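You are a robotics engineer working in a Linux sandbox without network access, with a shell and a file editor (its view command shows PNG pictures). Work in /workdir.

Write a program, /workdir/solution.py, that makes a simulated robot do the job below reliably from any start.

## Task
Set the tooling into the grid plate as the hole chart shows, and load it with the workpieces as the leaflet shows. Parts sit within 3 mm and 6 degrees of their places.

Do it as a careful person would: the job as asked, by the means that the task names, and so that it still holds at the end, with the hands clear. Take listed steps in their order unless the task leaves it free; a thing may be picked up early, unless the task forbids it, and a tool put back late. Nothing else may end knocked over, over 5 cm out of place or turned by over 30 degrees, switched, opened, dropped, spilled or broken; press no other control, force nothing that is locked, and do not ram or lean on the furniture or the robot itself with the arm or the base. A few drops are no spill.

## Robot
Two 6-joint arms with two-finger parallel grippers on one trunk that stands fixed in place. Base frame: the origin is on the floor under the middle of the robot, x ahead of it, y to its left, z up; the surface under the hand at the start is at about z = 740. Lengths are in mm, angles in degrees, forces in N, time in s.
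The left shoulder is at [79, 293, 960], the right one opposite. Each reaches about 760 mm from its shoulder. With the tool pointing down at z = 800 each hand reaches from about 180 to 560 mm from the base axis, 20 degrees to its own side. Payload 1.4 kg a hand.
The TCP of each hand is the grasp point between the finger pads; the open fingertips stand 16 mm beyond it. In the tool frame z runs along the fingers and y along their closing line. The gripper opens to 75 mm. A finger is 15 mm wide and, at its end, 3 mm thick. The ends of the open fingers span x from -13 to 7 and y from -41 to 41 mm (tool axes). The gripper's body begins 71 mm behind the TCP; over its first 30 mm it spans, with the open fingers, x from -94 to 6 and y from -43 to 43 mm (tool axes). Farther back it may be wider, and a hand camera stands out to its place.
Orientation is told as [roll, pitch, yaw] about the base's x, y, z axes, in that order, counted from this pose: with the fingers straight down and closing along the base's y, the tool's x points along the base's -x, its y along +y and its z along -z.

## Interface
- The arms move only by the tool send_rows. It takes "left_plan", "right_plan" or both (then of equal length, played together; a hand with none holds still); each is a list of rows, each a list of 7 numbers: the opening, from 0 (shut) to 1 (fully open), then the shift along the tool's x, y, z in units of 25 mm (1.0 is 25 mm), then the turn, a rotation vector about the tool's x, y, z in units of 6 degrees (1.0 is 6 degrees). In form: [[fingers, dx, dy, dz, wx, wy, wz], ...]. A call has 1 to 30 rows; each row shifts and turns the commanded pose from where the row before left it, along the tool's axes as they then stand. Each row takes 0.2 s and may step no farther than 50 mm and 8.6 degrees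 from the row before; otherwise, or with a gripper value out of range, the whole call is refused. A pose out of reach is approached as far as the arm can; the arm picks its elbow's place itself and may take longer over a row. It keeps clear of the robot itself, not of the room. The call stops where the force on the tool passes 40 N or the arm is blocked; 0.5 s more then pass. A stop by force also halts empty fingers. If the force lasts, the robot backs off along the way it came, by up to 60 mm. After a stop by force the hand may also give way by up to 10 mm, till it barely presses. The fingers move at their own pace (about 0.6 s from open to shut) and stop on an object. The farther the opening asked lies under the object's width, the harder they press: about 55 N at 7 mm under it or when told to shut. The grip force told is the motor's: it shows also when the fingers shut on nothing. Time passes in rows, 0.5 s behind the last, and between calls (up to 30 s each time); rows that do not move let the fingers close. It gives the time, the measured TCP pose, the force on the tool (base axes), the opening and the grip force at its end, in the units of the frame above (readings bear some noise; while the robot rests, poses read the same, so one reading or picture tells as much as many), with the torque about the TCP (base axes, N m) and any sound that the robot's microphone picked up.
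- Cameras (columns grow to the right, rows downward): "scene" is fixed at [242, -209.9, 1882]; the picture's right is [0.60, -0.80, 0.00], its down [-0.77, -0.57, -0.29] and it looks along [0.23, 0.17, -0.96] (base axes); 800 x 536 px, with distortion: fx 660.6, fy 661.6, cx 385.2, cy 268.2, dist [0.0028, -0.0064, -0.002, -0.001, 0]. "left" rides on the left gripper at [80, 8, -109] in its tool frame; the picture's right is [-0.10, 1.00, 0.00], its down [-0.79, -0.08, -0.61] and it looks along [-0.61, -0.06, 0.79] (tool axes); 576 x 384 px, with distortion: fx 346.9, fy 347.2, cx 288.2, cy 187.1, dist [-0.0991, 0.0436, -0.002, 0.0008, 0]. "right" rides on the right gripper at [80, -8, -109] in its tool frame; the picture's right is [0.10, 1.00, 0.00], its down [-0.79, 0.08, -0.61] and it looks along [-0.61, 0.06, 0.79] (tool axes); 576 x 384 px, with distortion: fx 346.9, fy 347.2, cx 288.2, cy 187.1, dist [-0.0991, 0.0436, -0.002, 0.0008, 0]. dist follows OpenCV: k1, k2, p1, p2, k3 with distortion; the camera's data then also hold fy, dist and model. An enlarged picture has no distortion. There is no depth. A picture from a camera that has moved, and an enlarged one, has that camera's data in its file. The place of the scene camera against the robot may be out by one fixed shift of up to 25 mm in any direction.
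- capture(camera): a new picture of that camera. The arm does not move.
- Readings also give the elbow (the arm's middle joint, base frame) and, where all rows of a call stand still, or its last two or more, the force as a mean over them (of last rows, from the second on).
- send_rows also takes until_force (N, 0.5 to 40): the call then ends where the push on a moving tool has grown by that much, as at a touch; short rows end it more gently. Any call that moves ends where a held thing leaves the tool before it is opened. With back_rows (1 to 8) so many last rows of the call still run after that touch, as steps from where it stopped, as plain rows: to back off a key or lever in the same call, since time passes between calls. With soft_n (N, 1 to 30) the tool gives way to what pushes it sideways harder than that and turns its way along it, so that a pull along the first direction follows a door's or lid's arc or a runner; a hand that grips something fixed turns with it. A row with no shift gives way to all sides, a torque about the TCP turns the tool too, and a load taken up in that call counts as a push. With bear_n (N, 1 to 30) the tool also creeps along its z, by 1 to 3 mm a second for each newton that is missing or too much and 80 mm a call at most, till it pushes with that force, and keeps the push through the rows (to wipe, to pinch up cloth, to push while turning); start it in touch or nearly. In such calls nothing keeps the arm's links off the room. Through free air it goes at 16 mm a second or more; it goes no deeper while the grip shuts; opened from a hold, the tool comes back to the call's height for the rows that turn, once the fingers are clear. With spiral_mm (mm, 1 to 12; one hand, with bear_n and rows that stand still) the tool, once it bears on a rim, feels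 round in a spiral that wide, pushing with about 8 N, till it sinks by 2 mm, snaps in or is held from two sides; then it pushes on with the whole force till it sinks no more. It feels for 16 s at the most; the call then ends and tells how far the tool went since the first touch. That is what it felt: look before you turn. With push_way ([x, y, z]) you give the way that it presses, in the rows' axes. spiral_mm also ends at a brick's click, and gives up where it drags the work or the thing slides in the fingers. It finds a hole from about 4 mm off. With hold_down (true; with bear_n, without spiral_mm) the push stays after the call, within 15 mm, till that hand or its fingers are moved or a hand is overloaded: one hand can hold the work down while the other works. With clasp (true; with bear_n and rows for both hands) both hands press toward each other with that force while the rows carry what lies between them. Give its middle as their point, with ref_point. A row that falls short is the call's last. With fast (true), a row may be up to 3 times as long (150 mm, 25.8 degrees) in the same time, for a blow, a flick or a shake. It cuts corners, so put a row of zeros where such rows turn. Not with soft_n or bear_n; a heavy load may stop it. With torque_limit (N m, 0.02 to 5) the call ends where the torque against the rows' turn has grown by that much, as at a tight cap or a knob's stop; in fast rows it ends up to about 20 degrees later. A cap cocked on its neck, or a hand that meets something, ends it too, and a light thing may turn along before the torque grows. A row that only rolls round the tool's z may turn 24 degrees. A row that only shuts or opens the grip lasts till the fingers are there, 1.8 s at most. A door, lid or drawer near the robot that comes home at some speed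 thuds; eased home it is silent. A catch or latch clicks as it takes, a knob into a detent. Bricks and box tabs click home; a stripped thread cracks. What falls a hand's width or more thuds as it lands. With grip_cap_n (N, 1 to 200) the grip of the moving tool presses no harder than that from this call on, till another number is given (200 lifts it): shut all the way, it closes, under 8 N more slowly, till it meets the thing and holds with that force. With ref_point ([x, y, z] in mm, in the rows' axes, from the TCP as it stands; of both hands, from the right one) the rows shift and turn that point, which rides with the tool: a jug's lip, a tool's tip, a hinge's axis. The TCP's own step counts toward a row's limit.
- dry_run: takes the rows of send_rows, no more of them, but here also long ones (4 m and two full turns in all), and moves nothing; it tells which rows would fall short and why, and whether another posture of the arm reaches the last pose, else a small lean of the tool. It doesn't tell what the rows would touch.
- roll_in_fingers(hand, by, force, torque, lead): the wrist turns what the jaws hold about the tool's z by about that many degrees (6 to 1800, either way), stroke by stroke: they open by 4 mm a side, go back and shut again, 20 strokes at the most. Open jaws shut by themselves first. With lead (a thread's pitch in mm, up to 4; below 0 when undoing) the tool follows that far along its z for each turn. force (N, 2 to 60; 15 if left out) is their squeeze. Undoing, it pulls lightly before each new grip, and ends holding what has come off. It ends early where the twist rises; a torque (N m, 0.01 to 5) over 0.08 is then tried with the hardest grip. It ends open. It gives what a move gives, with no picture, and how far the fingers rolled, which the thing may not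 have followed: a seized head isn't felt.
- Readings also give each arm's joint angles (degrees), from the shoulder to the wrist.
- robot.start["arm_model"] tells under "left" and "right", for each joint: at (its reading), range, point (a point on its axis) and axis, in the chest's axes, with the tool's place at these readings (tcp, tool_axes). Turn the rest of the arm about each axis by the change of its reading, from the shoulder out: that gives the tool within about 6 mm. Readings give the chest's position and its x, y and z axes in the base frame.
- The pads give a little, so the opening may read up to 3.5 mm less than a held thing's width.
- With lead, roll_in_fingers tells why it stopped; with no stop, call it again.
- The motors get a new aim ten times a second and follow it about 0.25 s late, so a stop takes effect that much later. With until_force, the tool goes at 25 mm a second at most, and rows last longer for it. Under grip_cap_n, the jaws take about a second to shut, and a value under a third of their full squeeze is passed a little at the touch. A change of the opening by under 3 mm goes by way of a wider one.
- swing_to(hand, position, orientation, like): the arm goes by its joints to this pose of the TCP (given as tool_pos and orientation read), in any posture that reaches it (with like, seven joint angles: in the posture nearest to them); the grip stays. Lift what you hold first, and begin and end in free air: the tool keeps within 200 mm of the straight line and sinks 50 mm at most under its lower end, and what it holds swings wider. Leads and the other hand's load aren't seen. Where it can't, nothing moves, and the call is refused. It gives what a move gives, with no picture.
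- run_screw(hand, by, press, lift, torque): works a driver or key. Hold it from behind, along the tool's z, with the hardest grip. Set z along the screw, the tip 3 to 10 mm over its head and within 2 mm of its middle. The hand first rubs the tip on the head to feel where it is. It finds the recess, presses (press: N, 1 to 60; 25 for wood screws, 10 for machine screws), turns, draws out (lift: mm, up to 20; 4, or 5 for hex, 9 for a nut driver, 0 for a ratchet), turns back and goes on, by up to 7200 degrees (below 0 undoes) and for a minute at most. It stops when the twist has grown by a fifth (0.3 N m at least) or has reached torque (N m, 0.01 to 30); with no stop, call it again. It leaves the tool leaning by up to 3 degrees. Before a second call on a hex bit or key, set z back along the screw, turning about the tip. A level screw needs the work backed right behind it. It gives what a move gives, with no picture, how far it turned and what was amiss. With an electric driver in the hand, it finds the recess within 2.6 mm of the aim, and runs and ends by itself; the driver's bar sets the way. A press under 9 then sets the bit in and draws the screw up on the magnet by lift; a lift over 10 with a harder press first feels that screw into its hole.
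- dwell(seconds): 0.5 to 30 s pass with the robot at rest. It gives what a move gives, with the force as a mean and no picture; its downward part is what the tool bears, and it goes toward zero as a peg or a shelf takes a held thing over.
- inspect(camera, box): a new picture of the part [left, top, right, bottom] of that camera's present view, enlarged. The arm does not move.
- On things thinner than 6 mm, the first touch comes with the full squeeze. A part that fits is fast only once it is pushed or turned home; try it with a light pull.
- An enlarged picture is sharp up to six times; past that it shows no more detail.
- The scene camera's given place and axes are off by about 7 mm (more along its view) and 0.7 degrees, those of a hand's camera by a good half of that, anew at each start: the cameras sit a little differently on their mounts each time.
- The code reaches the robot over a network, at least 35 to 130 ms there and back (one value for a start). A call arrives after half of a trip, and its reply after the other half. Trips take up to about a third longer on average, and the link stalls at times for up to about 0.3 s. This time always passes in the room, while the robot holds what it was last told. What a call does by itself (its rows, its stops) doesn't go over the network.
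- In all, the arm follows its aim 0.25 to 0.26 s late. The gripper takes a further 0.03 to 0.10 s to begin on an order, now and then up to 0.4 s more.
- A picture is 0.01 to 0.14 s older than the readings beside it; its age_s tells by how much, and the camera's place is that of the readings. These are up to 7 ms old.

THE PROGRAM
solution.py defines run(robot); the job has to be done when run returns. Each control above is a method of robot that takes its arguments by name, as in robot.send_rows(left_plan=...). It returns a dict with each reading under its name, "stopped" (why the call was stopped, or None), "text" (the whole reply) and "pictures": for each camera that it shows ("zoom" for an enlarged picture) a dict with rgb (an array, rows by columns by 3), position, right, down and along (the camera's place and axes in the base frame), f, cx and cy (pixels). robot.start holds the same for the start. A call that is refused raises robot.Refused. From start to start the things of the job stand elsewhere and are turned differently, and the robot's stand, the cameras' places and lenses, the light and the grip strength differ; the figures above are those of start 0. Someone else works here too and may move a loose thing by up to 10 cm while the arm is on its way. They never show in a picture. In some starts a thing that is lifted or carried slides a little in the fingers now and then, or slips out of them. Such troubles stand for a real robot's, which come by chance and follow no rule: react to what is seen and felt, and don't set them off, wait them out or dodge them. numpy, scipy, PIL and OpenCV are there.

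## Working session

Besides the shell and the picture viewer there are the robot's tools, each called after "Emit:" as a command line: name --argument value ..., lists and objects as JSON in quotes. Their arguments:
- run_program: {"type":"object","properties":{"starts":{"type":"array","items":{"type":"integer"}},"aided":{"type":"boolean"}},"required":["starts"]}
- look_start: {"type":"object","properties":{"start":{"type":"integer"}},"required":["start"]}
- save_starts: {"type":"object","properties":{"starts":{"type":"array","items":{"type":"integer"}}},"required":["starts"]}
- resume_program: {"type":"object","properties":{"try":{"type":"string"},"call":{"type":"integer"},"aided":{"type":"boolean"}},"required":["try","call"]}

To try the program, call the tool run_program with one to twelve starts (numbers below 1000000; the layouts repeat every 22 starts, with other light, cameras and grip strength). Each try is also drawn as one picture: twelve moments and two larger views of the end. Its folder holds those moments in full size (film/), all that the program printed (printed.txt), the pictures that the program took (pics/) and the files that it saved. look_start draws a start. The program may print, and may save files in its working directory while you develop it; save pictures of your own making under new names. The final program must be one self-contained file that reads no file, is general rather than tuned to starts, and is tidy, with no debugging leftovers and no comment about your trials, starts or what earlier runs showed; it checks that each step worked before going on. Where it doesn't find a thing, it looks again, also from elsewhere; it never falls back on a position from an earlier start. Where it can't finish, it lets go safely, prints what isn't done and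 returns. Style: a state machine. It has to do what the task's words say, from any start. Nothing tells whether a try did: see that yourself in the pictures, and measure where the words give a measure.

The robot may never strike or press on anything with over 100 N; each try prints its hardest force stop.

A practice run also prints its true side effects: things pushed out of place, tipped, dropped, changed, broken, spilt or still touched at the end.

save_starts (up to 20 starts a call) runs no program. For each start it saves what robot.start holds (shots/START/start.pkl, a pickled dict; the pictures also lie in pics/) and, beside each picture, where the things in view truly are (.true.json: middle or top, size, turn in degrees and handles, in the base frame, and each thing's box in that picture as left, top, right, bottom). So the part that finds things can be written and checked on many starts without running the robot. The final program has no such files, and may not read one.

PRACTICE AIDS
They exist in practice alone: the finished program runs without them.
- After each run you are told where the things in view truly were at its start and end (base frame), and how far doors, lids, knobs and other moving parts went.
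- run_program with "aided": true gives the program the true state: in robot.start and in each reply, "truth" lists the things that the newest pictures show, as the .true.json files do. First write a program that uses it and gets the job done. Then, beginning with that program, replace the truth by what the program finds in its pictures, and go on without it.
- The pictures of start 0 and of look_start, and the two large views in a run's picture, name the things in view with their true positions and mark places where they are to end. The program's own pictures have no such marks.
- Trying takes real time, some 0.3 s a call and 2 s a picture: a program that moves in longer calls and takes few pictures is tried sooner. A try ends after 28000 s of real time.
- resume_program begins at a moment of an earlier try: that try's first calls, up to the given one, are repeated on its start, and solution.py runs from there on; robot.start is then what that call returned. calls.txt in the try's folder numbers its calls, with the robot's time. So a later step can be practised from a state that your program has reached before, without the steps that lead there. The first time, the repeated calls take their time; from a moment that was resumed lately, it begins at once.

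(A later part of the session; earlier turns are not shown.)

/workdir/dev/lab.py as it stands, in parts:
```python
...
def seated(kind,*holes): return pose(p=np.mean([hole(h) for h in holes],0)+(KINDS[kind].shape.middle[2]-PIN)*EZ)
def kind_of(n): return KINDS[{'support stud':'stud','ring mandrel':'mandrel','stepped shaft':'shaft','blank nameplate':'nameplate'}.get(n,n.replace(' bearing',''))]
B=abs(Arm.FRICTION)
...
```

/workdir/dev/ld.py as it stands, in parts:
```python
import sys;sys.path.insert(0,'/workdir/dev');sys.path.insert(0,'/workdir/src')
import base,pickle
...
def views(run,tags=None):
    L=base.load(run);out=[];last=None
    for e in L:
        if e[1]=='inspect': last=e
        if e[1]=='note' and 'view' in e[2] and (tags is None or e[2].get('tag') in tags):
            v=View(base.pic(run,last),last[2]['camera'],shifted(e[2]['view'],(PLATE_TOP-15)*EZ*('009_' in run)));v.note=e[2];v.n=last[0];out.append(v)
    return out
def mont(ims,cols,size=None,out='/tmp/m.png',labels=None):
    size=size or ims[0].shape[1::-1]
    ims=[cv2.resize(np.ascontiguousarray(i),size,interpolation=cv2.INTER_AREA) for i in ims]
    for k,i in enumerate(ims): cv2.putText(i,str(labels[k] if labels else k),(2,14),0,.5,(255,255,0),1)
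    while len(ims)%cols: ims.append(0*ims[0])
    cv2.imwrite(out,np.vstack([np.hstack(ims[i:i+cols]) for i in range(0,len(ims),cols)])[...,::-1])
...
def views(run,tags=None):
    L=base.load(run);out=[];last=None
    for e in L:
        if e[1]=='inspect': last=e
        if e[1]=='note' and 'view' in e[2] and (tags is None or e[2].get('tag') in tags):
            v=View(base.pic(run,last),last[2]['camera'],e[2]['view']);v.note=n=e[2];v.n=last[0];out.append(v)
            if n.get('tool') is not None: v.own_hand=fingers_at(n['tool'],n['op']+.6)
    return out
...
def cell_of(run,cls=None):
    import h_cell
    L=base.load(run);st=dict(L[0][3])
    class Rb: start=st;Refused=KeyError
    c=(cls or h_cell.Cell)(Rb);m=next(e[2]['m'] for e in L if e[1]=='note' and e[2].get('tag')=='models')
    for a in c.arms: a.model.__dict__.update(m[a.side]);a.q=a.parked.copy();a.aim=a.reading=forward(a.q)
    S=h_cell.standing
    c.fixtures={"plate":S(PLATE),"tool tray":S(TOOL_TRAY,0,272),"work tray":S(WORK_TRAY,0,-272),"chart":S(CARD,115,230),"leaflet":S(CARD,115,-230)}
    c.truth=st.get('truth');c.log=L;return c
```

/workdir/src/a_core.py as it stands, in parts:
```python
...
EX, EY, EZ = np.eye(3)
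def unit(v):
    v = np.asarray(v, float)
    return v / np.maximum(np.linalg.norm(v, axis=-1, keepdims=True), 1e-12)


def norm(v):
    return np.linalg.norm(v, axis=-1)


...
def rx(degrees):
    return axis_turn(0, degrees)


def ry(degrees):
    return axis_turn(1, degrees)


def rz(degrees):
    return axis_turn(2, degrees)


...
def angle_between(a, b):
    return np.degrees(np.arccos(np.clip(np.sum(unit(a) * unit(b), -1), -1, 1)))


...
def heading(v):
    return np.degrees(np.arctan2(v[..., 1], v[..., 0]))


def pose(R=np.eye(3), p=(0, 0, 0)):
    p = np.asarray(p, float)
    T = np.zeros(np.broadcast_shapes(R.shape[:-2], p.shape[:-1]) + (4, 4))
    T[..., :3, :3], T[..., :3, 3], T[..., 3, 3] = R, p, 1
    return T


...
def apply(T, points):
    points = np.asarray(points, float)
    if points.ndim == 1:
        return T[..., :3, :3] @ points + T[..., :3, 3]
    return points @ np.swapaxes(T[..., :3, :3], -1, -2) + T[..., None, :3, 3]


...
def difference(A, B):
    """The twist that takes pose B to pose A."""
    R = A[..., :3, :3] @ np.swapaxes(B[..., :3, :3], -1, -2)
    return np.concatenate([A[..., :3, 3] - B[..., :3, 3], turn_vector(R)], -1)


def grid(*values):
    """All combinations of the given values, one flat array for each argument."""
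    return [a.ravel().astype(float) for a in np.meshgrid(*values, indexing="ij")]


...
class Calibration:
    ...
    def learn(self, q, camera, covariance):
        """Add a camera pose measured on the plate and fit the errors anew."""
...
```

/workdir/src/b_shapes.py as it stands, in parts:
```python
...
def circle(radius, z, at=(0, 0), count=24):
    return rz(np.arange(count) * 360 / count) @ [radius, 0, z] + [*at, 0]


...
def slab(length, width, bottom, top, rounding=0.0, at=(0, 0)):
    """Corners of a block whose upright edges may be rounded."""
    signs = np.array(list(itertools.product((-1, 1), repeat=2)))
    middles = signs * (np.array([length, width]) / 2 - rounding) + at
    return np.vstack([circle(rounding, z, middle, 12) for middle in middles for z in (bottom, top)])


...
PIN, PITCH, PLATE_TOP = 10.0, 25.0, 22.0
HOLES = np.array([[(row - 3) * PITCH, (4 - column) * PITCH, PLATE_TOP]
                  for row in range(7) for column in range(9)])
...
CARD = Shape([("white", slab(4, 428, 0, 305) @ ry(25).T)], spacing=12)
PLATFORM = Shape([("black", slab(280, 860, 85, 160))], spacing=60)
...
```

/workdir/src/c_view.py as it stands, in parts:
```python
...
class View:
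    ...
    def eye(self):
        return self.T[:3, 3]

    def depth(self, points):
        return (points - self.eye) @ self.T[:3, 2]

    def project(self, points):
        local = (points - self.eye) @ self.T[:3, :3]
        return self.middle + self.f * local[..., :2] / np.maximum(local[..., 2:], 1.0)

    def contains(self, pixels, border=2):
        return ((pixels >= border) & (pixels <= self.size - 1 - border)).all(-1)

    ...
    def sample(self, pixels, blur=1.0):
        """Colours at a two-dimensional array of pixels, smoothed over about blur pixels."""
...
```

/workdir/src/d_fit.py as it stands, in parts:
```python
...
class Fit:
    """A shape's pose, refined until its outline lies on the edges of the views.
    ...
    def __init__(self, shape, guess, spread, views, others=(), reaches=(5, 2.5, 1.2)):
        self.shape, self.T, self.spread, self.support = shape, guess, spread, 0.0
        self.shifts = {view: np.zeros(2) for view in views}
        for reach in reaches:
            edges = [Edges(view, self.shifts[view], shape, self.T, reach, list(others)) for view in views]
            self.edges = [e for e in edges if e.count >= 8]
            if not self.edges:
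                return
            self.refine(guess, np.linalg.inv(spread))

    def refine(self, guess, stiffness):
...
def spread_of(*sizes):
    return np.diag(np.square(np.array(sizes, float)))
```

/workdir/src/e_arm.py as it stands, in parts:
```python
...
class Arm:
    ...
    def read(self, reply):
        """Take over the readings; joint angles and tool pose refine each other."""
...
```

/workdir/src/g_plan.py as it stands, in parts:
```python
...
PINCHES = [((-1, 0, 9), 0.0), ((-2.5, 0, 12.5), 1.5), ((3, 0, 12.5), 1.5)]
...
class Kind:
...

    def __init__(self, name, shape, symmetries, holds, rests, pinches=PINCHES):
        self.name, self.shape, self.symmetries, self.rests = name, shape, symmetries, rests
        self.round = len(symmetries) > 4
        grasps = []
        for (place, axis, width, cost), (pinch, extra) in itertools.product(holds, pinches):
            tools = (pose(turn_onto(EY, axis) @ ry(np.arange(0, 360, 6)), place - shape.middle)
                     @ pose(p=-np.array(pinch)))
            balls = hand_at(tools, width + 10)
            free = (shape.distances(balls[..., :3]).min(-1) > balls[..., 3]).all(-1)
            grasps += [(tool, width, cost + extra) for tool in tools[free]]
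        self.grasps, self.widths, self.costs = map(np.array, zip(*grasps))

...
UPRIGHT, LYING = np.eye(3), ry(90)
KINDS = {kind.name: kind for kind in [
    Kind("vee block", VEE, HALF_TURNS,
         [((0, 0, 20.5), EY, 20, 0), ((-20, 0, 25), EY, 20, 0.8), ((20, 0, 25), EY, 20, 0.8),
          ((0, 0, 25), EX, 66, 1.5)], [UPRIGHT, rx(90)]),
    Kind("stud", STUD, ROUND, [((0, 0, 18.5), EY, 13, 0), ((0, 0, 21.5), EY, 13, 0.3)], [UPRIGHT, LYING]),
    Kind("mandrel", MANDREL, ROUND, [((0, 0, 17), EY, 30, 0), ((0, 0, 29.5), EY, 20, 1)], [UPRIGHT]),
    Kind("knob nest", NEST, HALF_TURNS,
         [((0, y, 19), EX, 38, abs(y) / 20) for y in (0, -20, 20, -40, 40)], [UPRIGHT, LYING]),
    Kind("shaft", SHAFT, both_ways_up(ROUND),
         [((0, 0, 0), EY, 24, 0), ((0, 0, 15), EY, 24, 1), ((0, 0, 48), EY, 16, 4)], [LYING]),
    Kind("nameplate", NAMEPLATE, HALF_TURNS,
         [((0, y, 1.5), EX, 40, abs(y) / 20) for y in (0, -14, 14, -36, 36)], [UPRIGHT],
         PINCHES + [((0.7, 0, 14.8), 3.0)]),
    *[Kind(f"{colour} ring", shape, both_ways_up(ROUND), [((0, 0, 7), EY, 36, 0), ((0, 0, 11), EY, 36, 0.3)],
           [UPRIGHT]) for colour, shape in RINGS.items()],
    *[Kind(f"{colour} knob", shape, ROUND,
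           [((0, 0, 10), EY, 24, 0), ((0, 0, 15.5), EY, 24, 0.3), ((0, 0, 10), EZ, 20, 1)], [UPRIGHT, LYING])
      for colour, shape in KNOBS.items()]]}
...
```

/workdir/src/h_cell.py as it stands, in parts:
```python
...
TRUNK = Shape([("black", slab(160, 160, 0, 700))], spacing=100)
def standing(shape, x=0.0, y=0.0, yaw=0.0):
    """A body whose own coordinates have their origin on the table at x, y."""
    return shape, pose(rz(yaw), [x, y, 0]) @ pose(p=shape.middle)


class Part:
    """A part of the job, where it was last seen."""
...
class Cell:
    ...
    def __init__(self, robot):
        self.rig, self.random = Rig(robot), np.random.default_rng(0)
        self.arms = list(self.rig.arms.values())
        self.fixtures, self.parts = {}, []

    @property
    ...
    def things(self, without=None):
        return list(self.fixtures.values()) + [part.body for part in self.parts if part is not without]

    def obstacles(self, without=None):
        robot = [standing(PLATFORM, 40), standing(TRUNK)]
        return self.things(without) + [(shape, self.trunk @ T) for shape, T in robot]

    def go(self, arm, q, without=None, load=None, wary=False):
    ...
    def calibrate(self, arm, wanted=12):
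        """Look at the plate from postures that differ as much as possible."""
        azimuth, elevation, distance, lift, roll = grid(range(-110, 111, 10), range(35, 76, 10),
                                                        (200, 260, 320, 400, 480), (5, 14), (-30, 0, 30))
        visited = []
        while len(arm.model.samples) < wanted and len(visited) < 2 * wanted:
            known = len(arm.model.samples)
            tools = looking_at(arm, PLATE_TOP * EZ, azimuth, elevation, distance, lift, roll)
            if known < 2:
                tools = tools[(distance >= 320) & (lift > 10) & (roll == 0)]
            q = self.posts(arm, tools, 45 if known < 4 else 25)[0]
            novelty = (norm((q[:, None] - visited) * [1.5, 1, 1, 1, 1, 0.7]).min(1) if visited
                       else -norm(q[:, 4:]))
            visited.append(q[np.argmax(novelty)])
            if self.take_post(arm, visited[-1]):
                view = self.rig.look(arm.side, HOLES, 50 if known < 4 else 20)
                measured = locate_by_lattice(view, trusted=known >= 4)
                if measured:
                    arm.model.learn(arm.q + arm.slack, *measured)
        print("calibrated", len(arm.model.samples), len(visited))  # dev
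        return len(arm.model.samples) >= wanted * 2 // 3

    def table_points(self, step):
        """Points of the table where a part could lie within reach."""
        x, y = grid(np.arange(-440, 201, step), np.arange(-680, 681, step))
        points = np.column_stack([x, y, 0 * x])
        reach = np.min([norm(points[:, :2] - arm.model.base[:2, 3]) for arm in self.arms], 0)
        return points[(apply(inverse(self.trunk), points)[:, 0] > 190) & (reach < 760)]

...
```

```bash
cd /workdir && cat > src/i_find.py <<'E'
from h_cell import *  # dev
# ---------------------------------------------------------------- finding things

# A tint is (log red/green, log blue/green), counted from the plate's grey.
TINTS = {"red": (1.1, -0.1), "orange": (0.52, -0.92), "brass": (0.12, -0.72), "blue": (-0.5, 0.6),
         "green": (-0.88, -0.54)}
COLOURS = [*TINTS, "black", "steel"]
BLACK, STEEL, BARE, GREY, HIDDEN = range(len(TINTS), len(TINTS) + 5)


def cover(view, size, pieces, scale=0.5, origin=(0, 0), grow=0):
    """A mask of where convex pieces show in a scaled picture that begins at origin."""
    mask = np.zeros(size, np.uint8)
    for points in pieces:
        pixels = (view.project(points[view.depth(points) > 15]) - origin) * scale
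        if len(pixels) > 2:
            cv2.fillConvexPoly(mask, cv2.convexHull(pixels.round().astype(np.int32)), 1)
    return widened(mask, grow)


def widened(mask, pixels):
    disc = cv2.getStructuringElement(cv2.MORPH_ELLIPSE, (2 * abs(pixels) + 1,) * 2)
    return (cv2.dilate if pixels > 0 else cv2.erode)(mask.astype(np.uint8), disc) > 0


def pieces_of(*bodies):
    return [apply(T, points) for shape, T in bodies for points in shape.pieces]


def pick(image, pixels, outside):
    """The image's values at the nearest pixels."""
    x, y = np.moveaxis(pixels.round().astype(int), -1, 0)
    inside = (x >= 0) & (y >= 0) & (x < image.shape[1]) & (y < image.shape[0])
    return np.where(inside, image[y * inside, x * inside], outside)


class Finder:
    """Sorts the pixels of some views by colour and explains them with shapes."""

    def __init__(self, cell, views):
        self.cell, self.views, self.labels = cell, views, {}

    def tint_and_light(self, view, colours=None):
        colours = cv2.pyrDown(view.rgb) if colours is None else colours
        colours = (colours.astype(np.float32) + 3) / (self.cell.greys[view.camera] + 3)
        return np.log(colours[..., ::2] / colours[..., 1:2]), colours.max(-1)

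    def tints_at(self, points):
        """The tint of each point in each view; not a number where the view doesn't show it."""
        tints = []
        for view in self.views:
            pixels = view.project(points)
            tint = self.tint_and_light(view, view.sample(pixels, 2))[0]
            hand = cover(view, view.size[::-1] // 2, pieces_of(*view.own_hand), grow=6)
            tints.append(np.where(pick(hand, pixels / 2, True)[..., None], np.nan, tint).astype(np.float16))
        return np.array(tints)

    def find_fixtures(self):
        """Learn the tints and the extent of the mat, and where the trays and cards stand."""
        cell, step = self.cell, 5
        x, y = np.meshgrid(np.arange(-460, 300, step), np.arange(-760, 760, step))
        points = np.stack([x, y, 0 * x], -1)
        tints = self.tints_at(points)
        cell.tints = {name: np.nanmedian(tints[:, area].reshape(-1, 2).astype(float), 0) for name, area in (
            ("mat", (abs(x + 190) < 60) & (abs(y) < 500)), ("tray", (abs(x) < 60) & (abs(abs(y) - 272) < 70)))}
        seen = np.isfinite(tints[..., 0]).sum(0) + 1e-3
        mat = sum(norm(tint - cell.tints["mat"]) < 0.06 for tint in tints) / seen
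        _, areas = cv2.connectedComponents(widened(mat > 0.7, -2).astype(np.uint8))
        sizes = np.bincount(areas[areas > 0])
        corners = cv2.convexHull(points[areas == sizes.argmax(), :2].astype(np.int32))[:, 0]
        cell.mat = slab(900, np.ptp(corners[:, 1]) - 30, 0, 0, at=(-150, (corners[:, 1].max() + corners[:, 1].min()) / 2))
        white = sum(norm(tint - cell.tints["tray"]) < 0.1 for tint in tints) / seen - mat
        self.white = white  # dev
        for name, (shape, T) in list(cell.fixtures.items())[1:]:
            foot = shape.edges[shape.edges[:, 2] + shape.middle[2] < 0.5, :3] + shape.middle
            inward = EX if shape is CARD else -unit(foot)
            dx, dy, yaw = grid(*((range(-30, 130, 4), range(-80, 81, 8), range(-16, 17)) if shape is CARD
                                 else (range(-48, 49, 4), range(-48, 49, 4), range(-10, 11, 2))))
            poses = pose(rz(yaw), apply(T, -shape.middle) + np.column_stack([dx, dy, 0 * dx]))
            score = sum(np.sign(depth) * pick(white, (apply(poses, (foot + depth * inward)[::2]) - points[0, 0])[..., :2] / step,
                                              0).sum(1) for depth in (-14, -5, 5, 14))
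            T = poses[np.argmax(score)] @ pose(p=shape.middle)
            fit = Fit(shape, T, spread_of(8, 8, 0.01, 0.01, 0.01, 2), self.views, reaches=(12, 6, 3))
            print(name, apply(T, -shape.middle), heading(T[:3, 0]), difference(fit.T, T), round(fit.support, 2))  # dev
            cell.fixtures[name] = shape, fit.T
E
cat > /tmp/t.py <<'E'
import sys,glob,time;sys.path.insert(0,'/workdir/dev')
from ld import *
from i_find import *
ims=[]
for run in sorted(glob.glob('runs/01[56]_*'))[:6]:
    V=views(run,('survey',));c=cell_of(run);c.greys={}
    C=views(run,('',))
    for cam in('left','right'):
        P=(HOLES+[12.5,12.5,0])[(HOLES[:,0]<70)&(HOLES[:,1]<90)]
        c.greys[cam]=np.median(np.vstack([v.sample(v.project(P)[None],2)[0][v.contains(v.project(P))] for v in C if v.camera==cam]),0)
    t=time.time();F=Finder(c,V);F.find_fixtures();print(run,time.time()-t,c.tints,c.mat[:,1].min(),c.mat[:,1].max())
    im=np.repeat((128+127*F.white).astype(np.uint8)[...,None],3,2);im=cv2.resize(im,None,fx=2,fy=2,interpolation=0)
    for s,T in c.fixtures.values():
        P=apply(T,s.edges[:,:3]);P=P[P[:,2]<5]
        for p in (P[:,:2]+[460,760])/2.5+.5: cv2.circle(im,tuple(p.round().astype(int).tolist()),0,(255,0,0))
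    ims.append(im)
mont(ims,6)
E
python /tmp/t.py
```

```text
tool tray [  4. 272.   0.] -2.0 [-3.11  0.12 -0.   -0.   -0.    2.01] 0.77
work tray [  -4. -264.    0.] 0.0 [-3.72 -3.02 -0.   -0.   -0.   -0.3 ] 0.72
chart [173. 262.   0.] 4.0 [ 6.81  9.74  0.   -0.    0.   -0.35] 0.77
leaflet [ 177. -198.    0.] -5.0 [ 6.7   6.44 -0.   -0.    0.   -0.42] 0.8
runs/015_start44 1.8703281879425049 {'mat': array([-0.22, -0.15]), 'tray': array([ 0.03, -0.09])} -625.0 620.0
tool tray [ 16. 272.   0.] -2.0 [-15.14   0.01  -0.     0.    -0.     2.01] 0.74
work tray [   8. -272.    0.] 2.0 [-7.75 -0.12  0.    0.   -0.   -1.98] 0.69
chart [169. 238.   0.] 1.0 [ 7.61 10.6   0.    0.    0.   -0.57] 0.76
leaflet [ 205. -222.    0.] 4.0 [ 5.48  5.11 -0.    0.    0.    0.64] 0.83
runs/016_start45 1.780168056488037 {'mat': array([-0.22, -0.14]), 'tray': array([ 0.04, -0.08])} -625.0 620.0
tool tray [  0. 276.   0.] 0.0 [ 0.37 -3.64 -0.    0.   -0.   -0.05] 0.73
work tray [   0. -276.    0.] 0.0 [ 0.12  2.81 -0.   -0.   -0.   -0.08] 0.65
chart [161. 206.   0.] 9.0 [ 6.3  -1.56  0.    0.    0.   -0.15] 0.8
leaflet [ 173. -262.    0.] -10.0 [ 7.95  7.22 -0.    0.   -0.    0.61] 0.86
runs/016_start47 1.610548496246338 {'mat': array([-0.23, -0.15]), 'tray': array([ 0.04, -0.09])} -625.0 620.0
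tool tray [  0. 276.   0.] 0.0 [ 0.73 -3.46 -0.    0.   -0.    0.  ] 0.8
work tray [   8. -272.    0.] 2.0 [-8.    0.69 -0.    0.01 -0.   -1.99] 0.67
chart [229. 206.   0.] 1.0 [ 6.46  6.07 -0.    0.    0.    0.08] 0.78
leaflet [ 197. -238.    0.] 2.0 [ 7.4   5.23 -0.    0.   -0.    0.38] 0.84
runs/016_start48 1.1913444995880127 {'mat': array([-0.23, -0.15]), 'tray': array([ 0.04, -0.09])} -620.0 620.0
tool tray [  0. 276.   0.] 0.0 [ 0.64 -3.5  -0.    0.   -0.    0.03] 0.8
work tray [  16. -256.    0.] -2.0 [-4.21 -0.19  0.    0.   -0.   -0.7 ] 0.65
chart [217. 214.   0.] 0.0 [ 9.55  5.5  -0.    0.   -0.    0.06] 0.83
leaflet [ 177. -302.    0.] 3.0000000000000004 [6.7  6.33 0.   0.   0.   0.51] 0.75
runs/016_start50 1.2660696506500244 {'mat': array([-0.23, -0.15]), 'tray': array([ 0.03, -0.09])} -625.0 625.0
tool tray [  0. 276.   0.] 0.0 [ 0.7  -3.59 -0.   -0.   -0.   -0.02] 0.79
work tray [   4. -276.    0.] 0.0 [-3.28  4.19  0.   -0.   -0.   -0.  ] 0.68
chart [177. 214.   0.] 0.0 [ 7.05  7.3  -0.   -0.    0.   -0.24] 0.76
leaflet [ 185. -278.    0.] -3.0000000000000004 [ 5.98  2.81  0.    0.    0.   -0.21] 0.86
runs/016_start51 1.0880391597747803 {'mat': array([-0.23, -0.14]), 'tray': array([ 0.03, -0.09])} -625.0 620.0
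```

View /tmp/m.png

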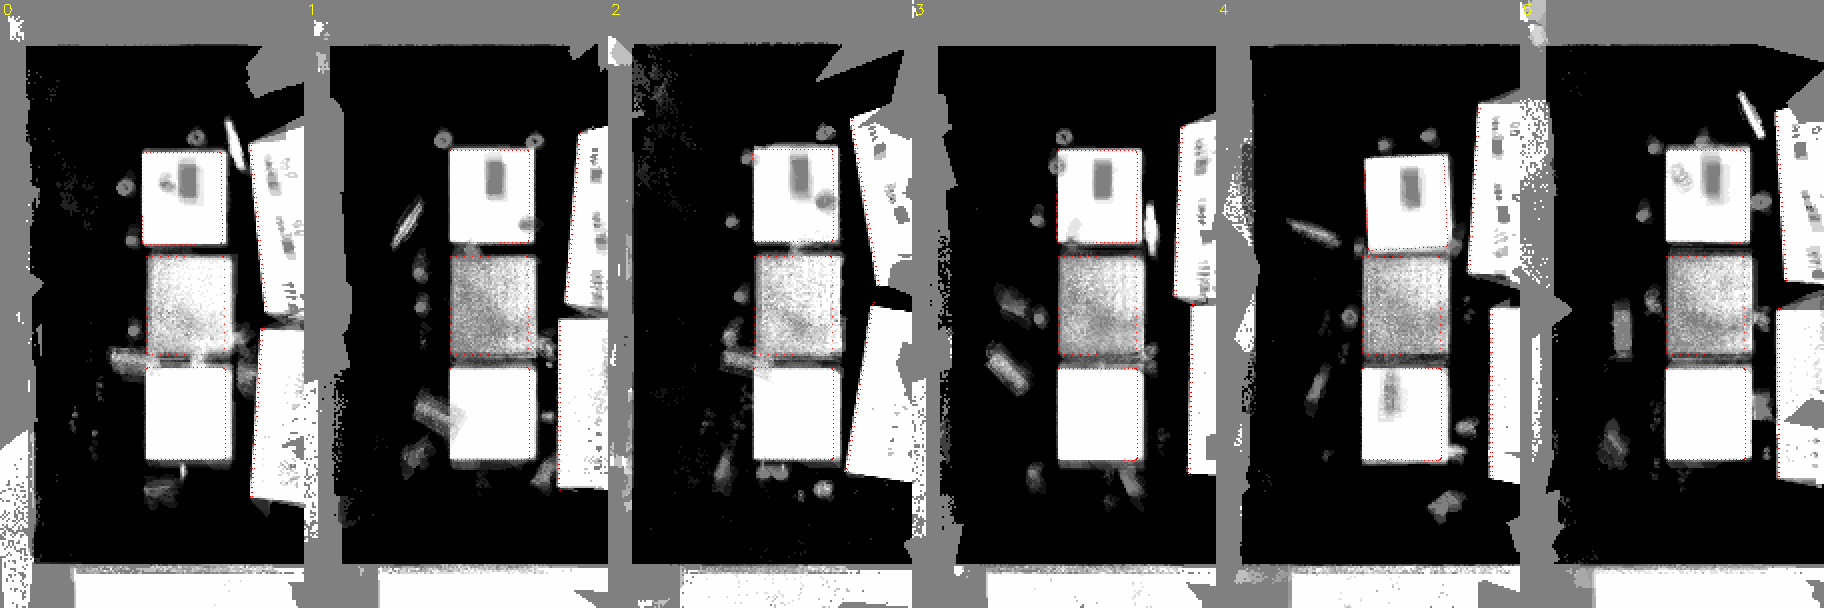

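```bash
cd /workdir && python - <<'E'
s=open('src/i_find.py').read()
a=s.index("        _, areas = cv2.conn");b=s.index("        white = sum(")
s=s[:a]+"""        beyond = np.append(y[(mat > 0.7).sum(1) < 8, 0], [-760, 760])
        sides = beyond[beyond < 0].max() + 20, beyond[beyond > 0].min() - 20
        cell.mat = np.column_stack(grid(range(-500, 301, 20), np.linspace(*sides, 60), 0))
"""+s[b:]
s=s.replace("        self.white = white  # dev\n","")
s=s.replace("""            print(name, apply(T, -shape.middle), heading(T[:3, 0]), difference(fit.T, T), round(fit.support, 2))  # dev
""","")
s+='''
    def label(self, view):
        """What each pixel of the halved picture shows."""
        cell, (tint, light) = self.cell, self.tint_and_light(view)

        def shows(pieces, grow=0):
            return cover(view, light.shape, pieces, grow=grow)

        plate, tool_tray, work_tray, *others = pieces_of(*cell.fixtures.values())
        tray = shows([tool_tray, work_tray])
        top = shows([piece[piece[:, 2] > 10] for piece in (tool_tray, work_tray)], -2)
        field = shows([slab(165, 215, PLATE_TOP, PLATE_TOP)]) & ~shows(HOLES[:, None] + circle(5.5, 0, count=8), 1)
        on_plate, mat = shows([plate], 2), ~shows([plate, tool_tray, work_tray], 2)
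        shine = np.minimum(light / np.where(mat, 0.72, 1.05), 1.1).astype(np.float32)
        light = light / cv2.morphologyEx(shine, cv2.MORPH_CLOSE, np.ones((int(45 * view.f / view.eye[2]) | 1,) * 2))
        off_mat = norm(tint - cell.tints["mat"]) > np.maximum(0.6 * norm(tint), 0.09)
        black = (light < 0.24) | (light < 0.42) & off_mat
        black = np.where(mat, black, widened(widened(black, -int(2.4 * view.f / view.eye[2] + 1)), int(2.4 * view.f / view.eye[2] + 1)))
        off_tray = cv2.blur(tint - cell.tints["tray"], (3, 3)) @ unit(-cell.tints["tray"]) > 0.04
        steel = mat & off_mat | top & off_tray & (light > 0.5) | field & (abs(light - cv2.medianBlur((light * 100).astype(np.uint8), 31) / 100) > 0.15)
        labels = np.select([black, steel, mat | top | field], [BLACK, STEEL, BARE], GREY)
        gaps = norm(tint[..., None, :] - np.array([*TINTS.values(), 1.6 * cell.tints["mat"], (0.05, -0.1)], np.float32))
        labels = np.where((gaps.argmin(-1) < len(TINTS)) & (light > 0.2), gaps.argmin(-1), labels)
        foreign = shows(others + pieces_of(*view.own_hand), 4) | mat & ~shows([cell.mat])
        foreign |= shows([apply(T, shape.edges[:, :3]) for shape, T in cell.robot_bodies()], 4)
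        self.labels[view] = np.where(foreign & (labels >= BLACK) | shows(others[2:]), HIDDEN, labels).astype(np.uint8)
'''
open('src/i_find.py','w').write(s)
s=open('src/h_cell.py').read()
s=s.replace('''    def obstacles(self, without=None):
        robot = [standing(PLATFORM, 40), standing(TRUNK)]
        return self.things(without) + [(shape, self.trunk @ T) for shape, T in robot]
''','''    def robot_bodies(self):
        return [(shape, self.trunk @ T) for shape, T in (standing(PLATFORM, 40), standing(TRUNK))]

    def obstacles(self, without=None):
        return self.things(without) + self.robot_bodies()
''')
s=s.replace("        self.fixtures, self.parts = {}, []\n","        self.fixtures, self.parts, self.greys, self.tints, self.mat = {}, [], {}, {}, None\n")
s=s.replace("        visited = []\n","        visited, greys = [], []\n")
s=s.replace("""                    arm.model.learn(arm.q + arm.slack, *measured)
""","""                    arm.model.learn(arm.q + arm.slack, *measured)
                    greys.append(plate_colour(view))
                    self.greys[arm.side] = np.median(greys, 0)
""")
open('src/h_cell.py','w').write(s)
s=open('src/c_view.py').read()
s+='''

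def plate_colour(view):
    between = np.column_stack(grid(np.arange(-1.5, 2) * PITCH, np.arange(-2.5, 3) * PITCH, PLATE_TOP))
    return np.median(view.sample(view.project(between)[None], 2)[0], 0)
'''
open('src/c_view.py','w').write(s)
s=open('dev/ld.py').read()
s=s.replace("    c.truth=st.get('truth');c.log=L;return c","""    C=views(run,('',))
    for cam in('left','right'): c.greys[cam]=np.median([plate_colour(v) for v in C if v.camera==cam][4:],0)
    c.truth=st.get('truth');c.log=L;return c
LUT=np.array([[255,0,0],[255,128,0],[200,200,0],[0,0,255],[0,255,0],[0,0,0],[255,255,255],[90,130,100],[150,150,170],[110,60,110]],np.uint8)""")
open('dev/ld.py','w').write(s)
E
cat > /tmp/t.py <<'E'
import sys,glob,time;sys.path.insert(0,'/workdir/dev')
from ld import *
from i_find import *
run=glob.glob('runs/01[56]_start'+sys.argv[1])[0]
V=views(run,('survey',));c=cell_of(run)
F=Finder(c,V);F.find_fixtures();t=time.time()
for v in V: F.label(v)
print(time.time()-t)
mont([LUT[F.labels[v]][::-1,::-1] for v in V],10,(192,128))
E
python /tmp/t.py 44
```

```text
2.2051188945770264
```

View /tmp/m.png

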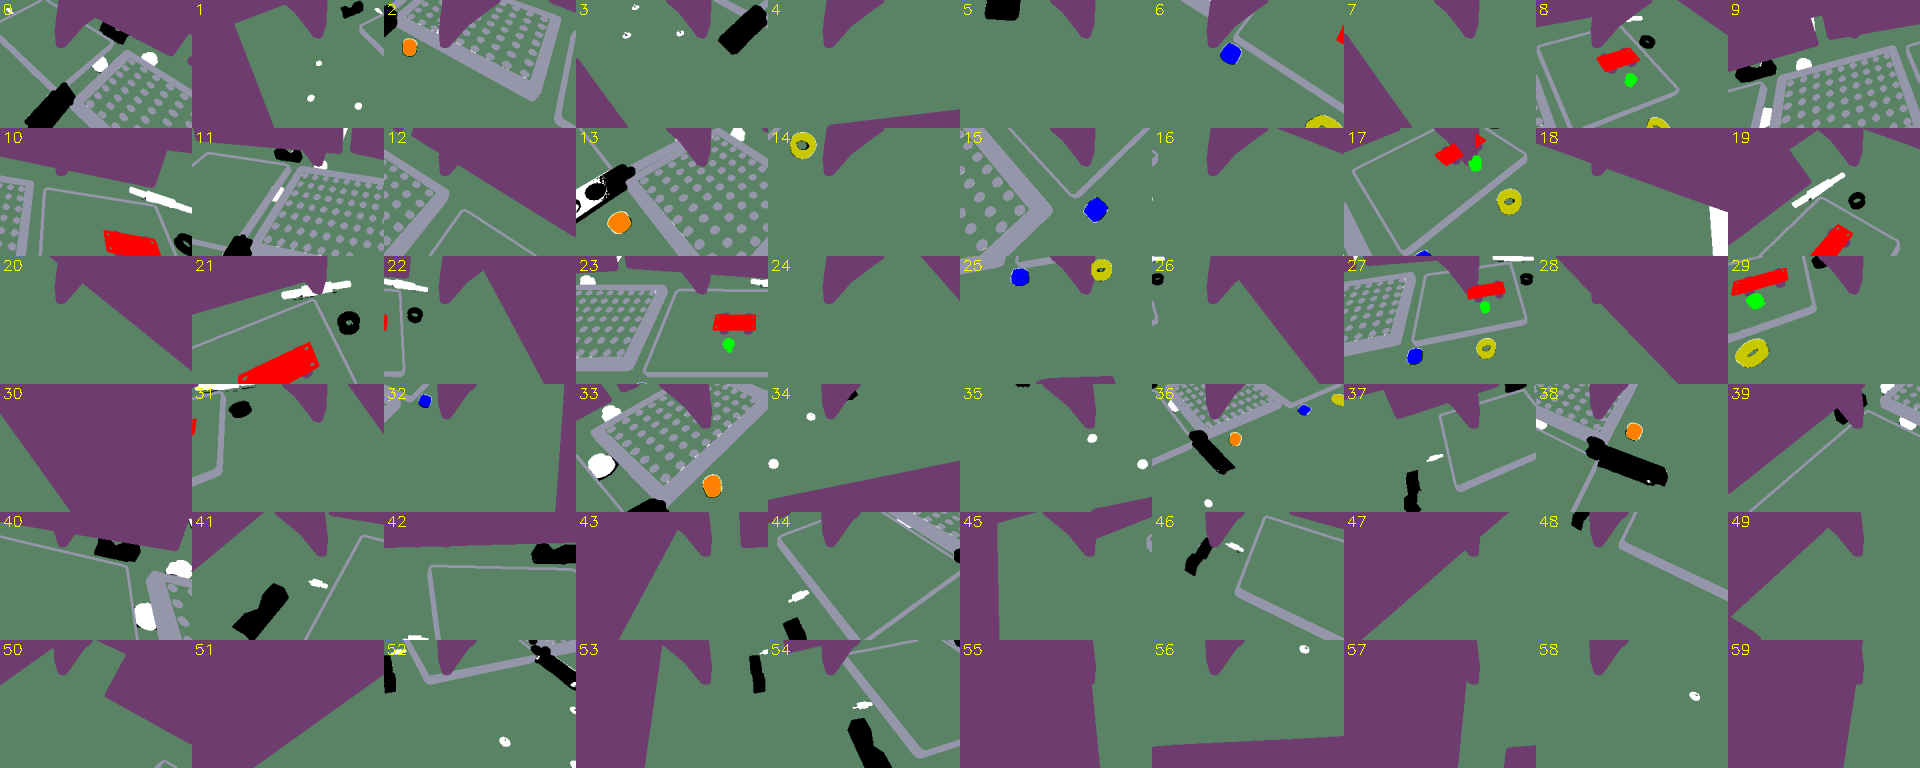

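```bash
cd /workdir && python - <<'E'
s=open('src/g_plan.py').read()
s=s.replace('''    def __init__(self, name, shape, symmetries, holds, rests, pinches=PINCHES):
        self.name, self.shape, self.symmetries, self.rests = name, shape, symmetries, rests
''','''    def __init__(self, name, shape, symmetries, holds, rests, leans, pinches=PINCHES):
        self.name, self.shape, self.symmetries, self.rests = name, shape, symmetries, rests
        self.leans = [*rests, *leans]
''')
s=s.replace("[UPRIGHT, rx(90)]),","[UPRIGHT, rx(90)], rx([45, 180])),")
s=s.replace("0.3)], [UPRIGHT, LYING]),","0.3)], [UPRIGHT, LYING], ry([45])),")
s=s.replace("EY, 20, 1)], [UPRIGHT]),","EY, 20, 1)], [UPRIGHT], ry([42, 80, 115, 180])),")
s=s.replace("40)], [UPRIGHT, LYING]),","40)], [UPRIGHT, LYING], ry([32, 180])),")
s=s.replace("[LYING]),","[LYING], ry([80])),")
s=s.replace("36)], [UPRIGHT],\n","36)], [UPRIGHT], [rx(12), ry(25)],\n")
s=s.replace("           [UPRIGHT]) for","           [UPRIGHT], ry([30, 60, 90])) for")
s=s.replace("EZ, 20, 1)], [UPRIGHT, LYING])","EZ, 20, 1)], [UPRIGHT, LYING], ry([40, 140, 180]))")
open('src/g_plan.py','w').write(s)
s=open('src/i_find.py').read()
s+='''
    def explain(self, body):
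        for view, labels in self.labels.items():
            labels[cover(view, labels.shape, pieces_of(body), grow=2)] = HIDDEN

    def heat(self, colour, points):
        """For each point, the share of the views that show the colour there."""
        seen = np.array([pick(labels, view.project(points) / 2, HIDDEN) for view, labels in self.labels.items()])
        return (seen == colour).sum(0) / ((seen < (GREY if colour == STEEL else HIDDEN)).sum(0) + 0.7)

    def best_views(self, point, most=6):
        """The views that show the point best, from different sides."""
        views, around = list(self.labels), point + np.vstack([circle(8, 0, count=8), circle(30, 0, count=8)])
        sights = np.array([view.eye - point for view in views])
        worth = np.array([(pick(self.labels[view], view.project(around) / 2, HIDDEN) != HIDDEN).mean() ** 2 * view.f
                          for view in views]) / norm(sights)
        chosen = []
        while len(chosen) < most and worth.max() > 0.05:
            chosen.append(views[worth.argmax()])
            worth *= np.minimum(angle_between(sights, sights[worth.argmax()]) / 30, 1)
        return chosen

    def match(self, kinds, colour, point):
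        """The kind and fit that best explain the colour around a point, with their merit."""
        views = self.best_views(point)
        reach = max(kind.shape.radius for kind in kinds) + 4
        votes = np.full(HIDDEN + 1, -0.2, np.float32)
        votes[[STEEL, BARE, GREY, HIDDEN, colour]] = (0, -0.25, -0.03, 0, 1) if colour == STEEL else (0, -1, -1, 0, 1)
        patches = [Patch(view, votes[self.labels[view]], point, reach) for view in views]
        steps = np.arange(-0.8 * reach, 0.8 * reach, 2.5)
        places = np.column_stack(grid(point[0] + steps, point[1] + steps, np.arange(1, 52, 2.5)))
        places = places[norm(places - point) < 0.8 * reach + 8]
        spots = [patch.spots(places) for patch in patches]
        others, guesses = self.cell.things(), []
        for kind in kinds:
            for lean in kind.leans:
                span = 1 if kind.round and abs(lean[2, 2]) > 0.999 else 360
                options = []
                for R in rz(np.arange(0, span, 10 if kind.shape.radius > 35 else 30)) @ lean:
                    score = sum(patch.scores(kind.shape, R).ravel()[spot] for patch, spot in zip(patches, spots))
                    bottom = places[:, 2] + (kind.shape.corners @ R[2]).min()
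                    score = np.where(bottom > -2, score / len(patches) - 1.5 * bottom, -np.inf)
                    options.append((score.max(), kind, pose(R, places[score.argmax()])))
                guesses.append(max(options, key=lambda option: option[0]))
        top, results = max(score for score, _, _ in guesses), []
        for score, kind, T in guesses:
            if score > top - 0.3 * abs(top) - 60:
                fit = Fit(kind.shape, T, spread_of(3, 3, 3, 8, 8, 8), views, others)
                gain = np.mean([patch.score(kind.shape, fit.T) for patch in patches])
                results.append((gain, kind, fit, score))
        top = max(gain for gain, _, _, _ in results)
        self.last = results  # dev
        return max([(fit.support + (gain - top) / (abs(top) + 150), gain, kind, fit) for gain, kind, fit, _ in results],
                   key=lambda result: result[0])

    def find(self, kinds, points):
        """Parts of the given kinds above the given points of the table, the surest first."""
        for view in self.views:
            self.label(view)
        for part in self.cell.parts:
            self.explain(part.body)
        found, space = [], np.vstack([points + z * EZ for z in range(7, 50, 9)])
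        for colour in sorted({COLOURS.index(kind.shape.colour) for kind in kinds}):
            alike = [kind for kind in kinds if kind.shape.colour == COLOURS[colour]]
            warm = space
            for _ in range(2 + 2 * len(alike)):
                heat = self.heat(colour, warm)
                warm, heat = warm[heat > 0.5], heat[heat > 0.5]
                if not len(warm):
                    break
                near = max(cKDTree(warm).query_ball_point(warm, 16), key=lambda near: heat[near].sum())
                point = warm[near].mean(0)
                warm = np.delete(warm, near, 0) if len(near) < 12 else warm[norm(warm - point) > 6]
                merit, gain, kind, fit = self.match(list(dict.fromkeys(alike)), colour, point)
                self.trace.append((point, len(near), merit, gain, kind, fit, self.last))  # dev
                if fit.support > 0.3:
                    found.append((fit.support, Part(kind, fit.T)))
                    self.explain((kind.shape, fit.T))
        return [part for _, part in sorted(found, key=lambda entry: -entry[0])]


class Patch:
    """The votes of one view for a colour, in a square around a point."""

    GRAIN = 1.5

    def __init__(self, view, votes, point, reach):
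        self.view, self.point, self.half = view, point, int(reach / self.GRAIN) + 4
        self.scale = view.depth(point) / view.f / self.GRAIN
        self.middle = view.project(point)
        shift = 2 * self.half - self.middle * self.scale
        self.votes = cv2.warpAffine(votes, np.column_stack([2 * self.scale * np.eye(2), shift]), (4 * self.half + 1,) * 2)

    def mask(self, shape, T, half):
        return cover(self.view, (2 * half + 1,) * 2, pieces_of((shape, T)), self.scale, self.middle - half / self.scale)

    def score(self, shape, T):
        return self.votes[self.mask(shape, T, 2 * self.half)].sum() * self.GRAIN ** 2

    def scores(self, shape, R):
        """The score of a turned shape for each of its shifts across the patch."""
        mask = self.mask(shape, pose(R, self.point), self.half)
        return cv2.matchTemplate(self.votes, mask.astype(np.float32), cv2.TM_CCORR) * self.GRAIN ** 2

    def spots(self, places):
        """Where the scores for these places are in the flattened result of scores."""
        x, y = np.clip(((self.view.project(places) - self.middle) * self.scale).round() + self.half, 0, 2 * self.half).T
        return (y * (2 * self.half + 1) + x).astype(int)
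'''
s=s.replace("        self.cell, self.views, self.labels = cell, views, {}\n","        self.cell, self.views, self.labels = cell, views, {}\n        self.trace = []  # dev\n")
open('src/i_find.py','w').write(s)
E
cat > dev/f1.py <<'E'
import sys,glob,time;sys.path.insert(0,'/workdir/dev')
from ld import *
from i_find import *
def kind_of(n): return KINDS[{'support stud':'stud','ring mandrel':'mandrel','stepped shaft':'shaft','blank nameplate':'nameplate'}.get(n,n.replace(' bearing',''))]
def tilt(T): return round(float(angle_between(T[:3,2],EZ)))
for st in sys.argv[2:]:
    run=glob.glob('runs/01[5-7]_start'+st)[0]
    V=views(run,('survey',));c=cell_of(run)
    F=Finder(c,V);F.find_fixtures();t=time.time()
    K=[kind_of(t['name']) for t in c.truth];X=np.array([apply(c.trunk,np.array(t['centre'])-740*EZ) for t in c.truth])
    P=F.find(K,c.table_points(4));print(run,'%.1fs'%(time.time()-t),len(P));hit=set()
    for p,n,m,g,k,f,R in F.trace:
        i=norm(X-f.T[:3,3]).argmin();d=f.T[:3,3]-X[i];tt=c.truth[i].get('tilt');ok=K[i] is k and norm(d)<20 and abs(d[2])<3 and (k.name=='shaft' or min(abs(tilt(f.T)-tt),abs(180-tilt(f.T)-tt))<9)
        if ok: hit.add(i)
        if not ok or sys.argv[1]=='v' or f.support<.45: print(' ok ' if ok else ' BAD',k.name,f.T[:3,3].round(),n,'sup %.2f gain %d'%(f.support,g),tilt(f.T),tt,d.round(),len(f.edges),'|',' '.join('%s%d:%d/%.2f'%(k.name[:2],tilt(f.T),g,f.support) for g,k,f,s in R))
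    for i in set(range(16))-hit: print('  MISSED',K[i].name,X[i].round(),c.truth[i].get('tilt'))
E
python dev/f1.py v 44
```

```text
runs/015_start44 63.9s 31
 ok  nameplate [  -8. -307.   21.] 123 sup 0.81 gain 2659 1 0 [-6. -7. -0.] 6 | na1:2659/0.81 na1:2661/0.81 na3:2606/0.69
 ok  orange knob [-131.   65.   10.] 90 sup 0.80 gain 515 1 0 [-0. -5.  0.] 5 | or1:515/0.80 or95:479/0.35 or40:474/0.49 or146:487/0.53 or179:509/0.78
 ok  brass ring [-152. -293.    6.] 92 sup 0.83 gain 793 0 0 [-5. -6. -1.] 6 | br0:793/0.83 br26:798/0.49 br54:755/0.41 br88:654/0.28
 ok  blue knob [-138. -161.   10.] 102 sup 0.74 gain 529 90 90 [-3. -5. -2.] 6 | bl5:497/0.44 bl90:529/0.74 bl43:487/0.37 bl140:488/0.39 bl176:483/0.44
 ok  green knob [ -61. -300.   23.] 88 sup 0.79 gain 309 0 0 [-6. -7.  1.] 5 | gr0:309/0.79 gr94:328/0.37 gr41:327/0.61 gr145:347/0.71 gr178:305/0.79
 ok  knob nest [-135.  141.   12.] 123 sup 0.77 gain 3313 33 32 [ 1. -6. -0.] 6 | kn9:3228/0.38 kn90:2773/0.29 kn33:3313/0.77 kn170:3167/0.42
 ok  vee block [131. 172.  17.] 120 sup 0.73 gain 1820 1 0 [ 2. -9. -1.] 6 | ve1:1820/0.73 ve80:1730/0.37 ve12:1760/0.49 ve180:1627/0.47 kn2:1192/0.22 kn178:1221/0.24
 ok  vee block [-76. 456.  17.] 117 sup 0.78 gain 1298 0 0 [ 6. -6. -1.] 6 | ve0:1298/0.78 ve93:1012/0.29 ve51:969/0.27 ve180:1193/0.43 bl83:694/0.35
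 ok  black ring [  23. -416.    5.] 111 sup 0.82 gain 648 1 0 [-5. -8. -2.] 6 | bl1:648/0.82 bl3:646/0.71 bl51:610/0.47 bl74:586/0.44
 BAD vee block [-140.  145.   11.] 29 sup 0.37 gain 242 35 32 [-4. -1. -1.] 3 | ve12:150/0.28 ve82:91/0.25 ve35:242/0.37 ve168:163/0.29 bl5:110/0.22 bl62:143/0.42
 ok  knob nest [-135.  141.   12.] 10 sup 0.77 gain 0 33 32 [ 1. -6. -0.] 6 | ve91:-40/0.24 ve53:0/0.25 ve176:-38/0.23 bl11:-14/0.21 bl33:6/0.26 bl56:0/0.26 bl93:-6/0.23 kn33:0/0.77
 ok  knob nest [-135.  141.   12.] 4 sup 0.77 gain 0 33 32 [ 1. -5. -0.] 6 | ve9:-35/0.28 ve101:-8/0.23 ve47:-7/0.26 ve173:-29/0.22 bl4:1/0.28 bl35:3/0.32 bl55:7/0.32 bl96:1/0.25 kn10:-91/0.43 kn94:-74/0.29 kn33:0/0.77 kn170:-121/0.38
 ok  knob nest [-135.  141.   12.] 3 sup 0.77 gain 0 33 32 [ 1. -6. -0.] 5 | ve7:-55/0.25 ve101:-11/0.26 ve53:-20/0.30 ve171:-22/0.23 bl2:-16/0.24 bl31:6/0.32 bl61:5/0.27 bl92:0/0.26 kn33:0/0.77
 BAD black ring [-96. 141.  13.] 2 sup 0.40 gain 0 28 32 [39. -5.  1.] 6 | ve5:-48/0.27 ve92:-10/0.27 ve43:-5/0.31 ve169:-13/0.26 bl14:-10/0.24 bl28:0/0.40 bl66:5/0.32 bl100:-2/0.30 kn91:-312/0.26 kn33:-140/0.41
 BAD vee block [221. -22.  18.] 2 sup 0.75 gain 0 174 0 [ 106. -110.    1.] 0 | ve2:0/0.31 ve100:0/0.52 ve59:0/0.39 ve174:0/0.75 bl16:0/0.72 bl28:0/0.30 bl72:0/0.35 bl91:0/0.31 kn6:0/0.44 kn83:0/0.32 kn33:0/0.51 kn174:0/0.53
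 ok  mandrel [ 19. 141.  19.] 115 sup 0.80 gain 532 0 0 [-0. -6.  2.] 6 | sh89:358/0.29 sh78:422/0.27 st94:304/0.28 st33:295/0.29 ma0:532/0.80 ma33:520/0.41 ma83:520/0.35 ma121:522/0.40 ma179:501/0.55
 ok  mandrel [115.  80.  18.] 109 sup 0.80 gain 658 0 0 [-0. -8.  1.] 6 | sh90:484/0.23 sh77:486/0.24 ma0:658/0.80 ma45:656/0.44 ma99:639/0.38 ma121:644/0.35 ma162:648/0.43
 ok  shaft [ 109. -396.   12.] 101 sup 0.72 gain 1629 90 0 [-8. -9.  0.] 4 | sh90:1630/0.71 sh90:1629/0.72
 ok  stud [-11. 417.   6.] 43 sup 0.62 gain 201 91 90 [ 6. -7.  0.] 6 | st10:122/0.23 st91:201/0.62 st53:178/0.33 ma72:71/0.23 ma119:74/0.23
 ok  stud [-283.  277.   16.] 20 sup 0.74 gain 72 0 0 [ 3. -3.  0.] 4 | st0:72/0.74 st82:56/0.35 st28:80/0.52
 ok  stud [-223.  210.   16.] 20 sup 0.72 gain 70 0 0 [ 2. -5.  0.] 5 | st0:70/0.72 st105:60/0.31 st19:67/0.53
 ok  stud [-236.  340.   16.] 14 sup 0.74 gain 56 0 0 [ 4. -4.  0.] 5 | st0:56/0.74 st75:39/0.25 st33:43/0.38
 BAD stud [-87. -64.   6.] 3 sup 0.38 gain -10 90 90 [48. 91. -6.] 0 | sh85:-94/0.33 st5:-10/0.34 st90:-10/0.38 st63:-27/0.28 ma20:-38/0.34 ma46:-34/0.32 ma78:-34/0.28 ma126:-39/0.38 ma172:-37/0.33
 ok  mandrel [ 19. 141.  19.] 3 sup 0.79 gain 0 0 0 [-0. -7.  2.] 6 | st9:0/0.34 st84:-2/0.29 st52:0/0.37 ma0:0/0.79 ma9:0/0.59 ma87:-1/0.32 ma119:0/0.40 ma179:-6/0.54
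 BAD stud [-136.   65.   15.] 3 sup 0.32 gain 0 6 0 [-6. -5.  5.] 5 | st6:0/0.32 st90:-3/0.31 st58:-1/0.31 ma17:-60/0.34 ma23:-17/0.41 ma81:-24/0.25 ma124:-14/0.36 ma167:-39/0.33
 ok  mandrel [ 19. 141.  19.] 3 sup 0.79 gain 0 0 0 [-0. -7.  2.] 6 | st3:0/0.31 st84:-2/0.29 st51:0/0.32 ma0:0/0.79 ma35:-1/0.38 ma82:0/0.33 ma121:0/0.41 ma165:0/0.45
 BAD stud [  17. -116.    8.] 3 sup 0.60 gain -14 90 90 [152.  40.  -4.] 0 | st15:-11/0.31 st90:-14/0.60 st7:-9/0.36 ma7:-48/0.40 ma29:-45/0.37 ma71:-40/0.28 ma113:-38/0.36 ma144:-44/0.45
 BAD stud [-86. -56.   6.] 3 sup 0.49 gain -2 93 90 [ 48. 100.  -6.] 0 | sh95:-57/0.82 sh76:-69/0.33 st5:-2/0.32 st93:-2/0.49 st33:-1/0.29 ma26:-27/0.35 ma44:-30/0.33 ma80:-29/0.21 ma108:-29/0.30 ma171:-31/0.28
 BAD mandrel [-157. -291.   12.] 2 sup 0.40 gain 0 11 0 [-11.  -4.   5.] 3 | st5:0/0.28 st96:0/0.32 st50:0/0.25 ma11:0/0.40 ma45:-3/0.38 ma100:-2/0.32 ma117:-1/0.36 ma173:-3/0.36
 BAD stud [  16. -116.    7.] 2 sup 0.73 gain 0 89 90 [150.  40.  -5.] 0 | st8:-1/0.28 st89:0/0.73 st64:-2/0.28 ma19:-68/0.37 ma44:-49/0.23 ma91:-58/0.24 ma111:-64/0.30 ma164:-60/0.27
 BAD stud [  48. -115.    7.] 2 sup 0.52 gain -13 88 90 [182.  40.  -5.] 0 | st4:-13/0.31 st88:-13/0.52 st11:-10/0.34 ma11:-53/0.42 ma48:-46/0.46 ma76:-47/0.31 ma113:-45/0.38 ma145:-51/0.31
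```

```bash
cd /workdir && python - <<'E'
s=open('src/i_find.py').read()
s=s.replace('''                if not len(warm):
                    break
                near = max(cKDTree(warm).query_ball_point(warm, 16), key=lambda near: heat[near].sum())
                point = warm[near].mean(0)
                warm = np.delete(warm, near, 0) if len(near) < 12 else warm[norm(warm - point) > 6]
''','''                near = max(cKDTree(warm).query_ball_point(warm, 16), key=lambda near: heat[near].sum(), default=[])
                if len(near) < (5 if colour == STEEL else 30):
                    break
                point = warm[near].mean(0)
                warm = warm[norm(warm - point) > 9]
''')
s=s.replace("if fit.support > 0.3:","if fit.support > 0.3 and gain > (20 if colour == STEEL else 150):")
open('src/i_find.py','w').write(s)
s=open('src/d_fit.py').read()
s=s.replace('''            if not self.edges:
                return
''','''            if not self.edges:
                self.support = 0.0
                return
''')
open('src/d_fit.py','w').write(s)
E
OMP_NUM_THREADS=1 python -m cProfile -s tottime dev/f1.py q 44 | head -30
```

```text
runs/015_start44 31.1s 16
         3041670 function calls (3026901 primitive calls) in 34.456 seconds

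   Ordered by: internal time

   ncalls  tottime  percall  cumtime  percall filename:lineno(function)
    14273   17.770    0.001   17.770    0.001 {matchTemplate}
    54512    3.724    0.000    3.746    0.000 c_view.py:27(project)
     2416    1.314    0.001    1.661    0.001 i_find.py:30(pick)
    87016    1.280    0.000    1.280    0.000 {method 'reduce' of 'numpy.ufunc' objects}
    16777    0.668    0.000   21.111    0.001 i_find.py:149(<genexpr>)
       85    0.647    0.008    0.647    0.008 {imread}
    50223    0.519    0.000    0.647    0.000 a_core.py:88(apply)
    16308    0.491    0.000    2.059    0.000 i_find.py:11(cover)
       16    0.459    0.029   24.487    1.530 i_find.py:132(match)
       60    0.371    0.006    1.485    0.025 i_find.py:85(label)
   116105    0.353    0.000    0.353    0.000 {method 'astype' of 'numpy.ndarray' objects}
     1965    0.348    0.000    2.167    0.001 d_fit.py:22(__init__)
    48218    0.264    0.000    0.264    0.000 {convexHull}
       23    0.204    0.009    4.856    0.211 i_find.py:115(heat)
    50801    0.193    0.000    0.193    0.000 {method 'round' of 'numpy.ndarray' objects}
     3951    0.191    0.000   21.805    0.006 {built-in method builtins.sum}
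     4368    0.178    0.000    0.347    0.000 b_shapes.py:86(crossings)
    10087    0.177    0.000    0.270    0.000 d_fit.py:50(pull)
    14273    0.177    0.000   20.431    0.001 i_find.py:209(scores)
      231    0.176    0.001    0.573    0.002 d_fit.py:75(refine)
    50034    0.171    0.000    0.196    0.000 c_view.py:24(depth)
     4407    0.156    0.000    0.156    0.000 {remap}
     8921    0.146    0.000    0.158    0.000 b_shapes.py:79(heights)
    19482    0.140    0.000    0.849    0.000 _linalg.py:2623(norm)
```

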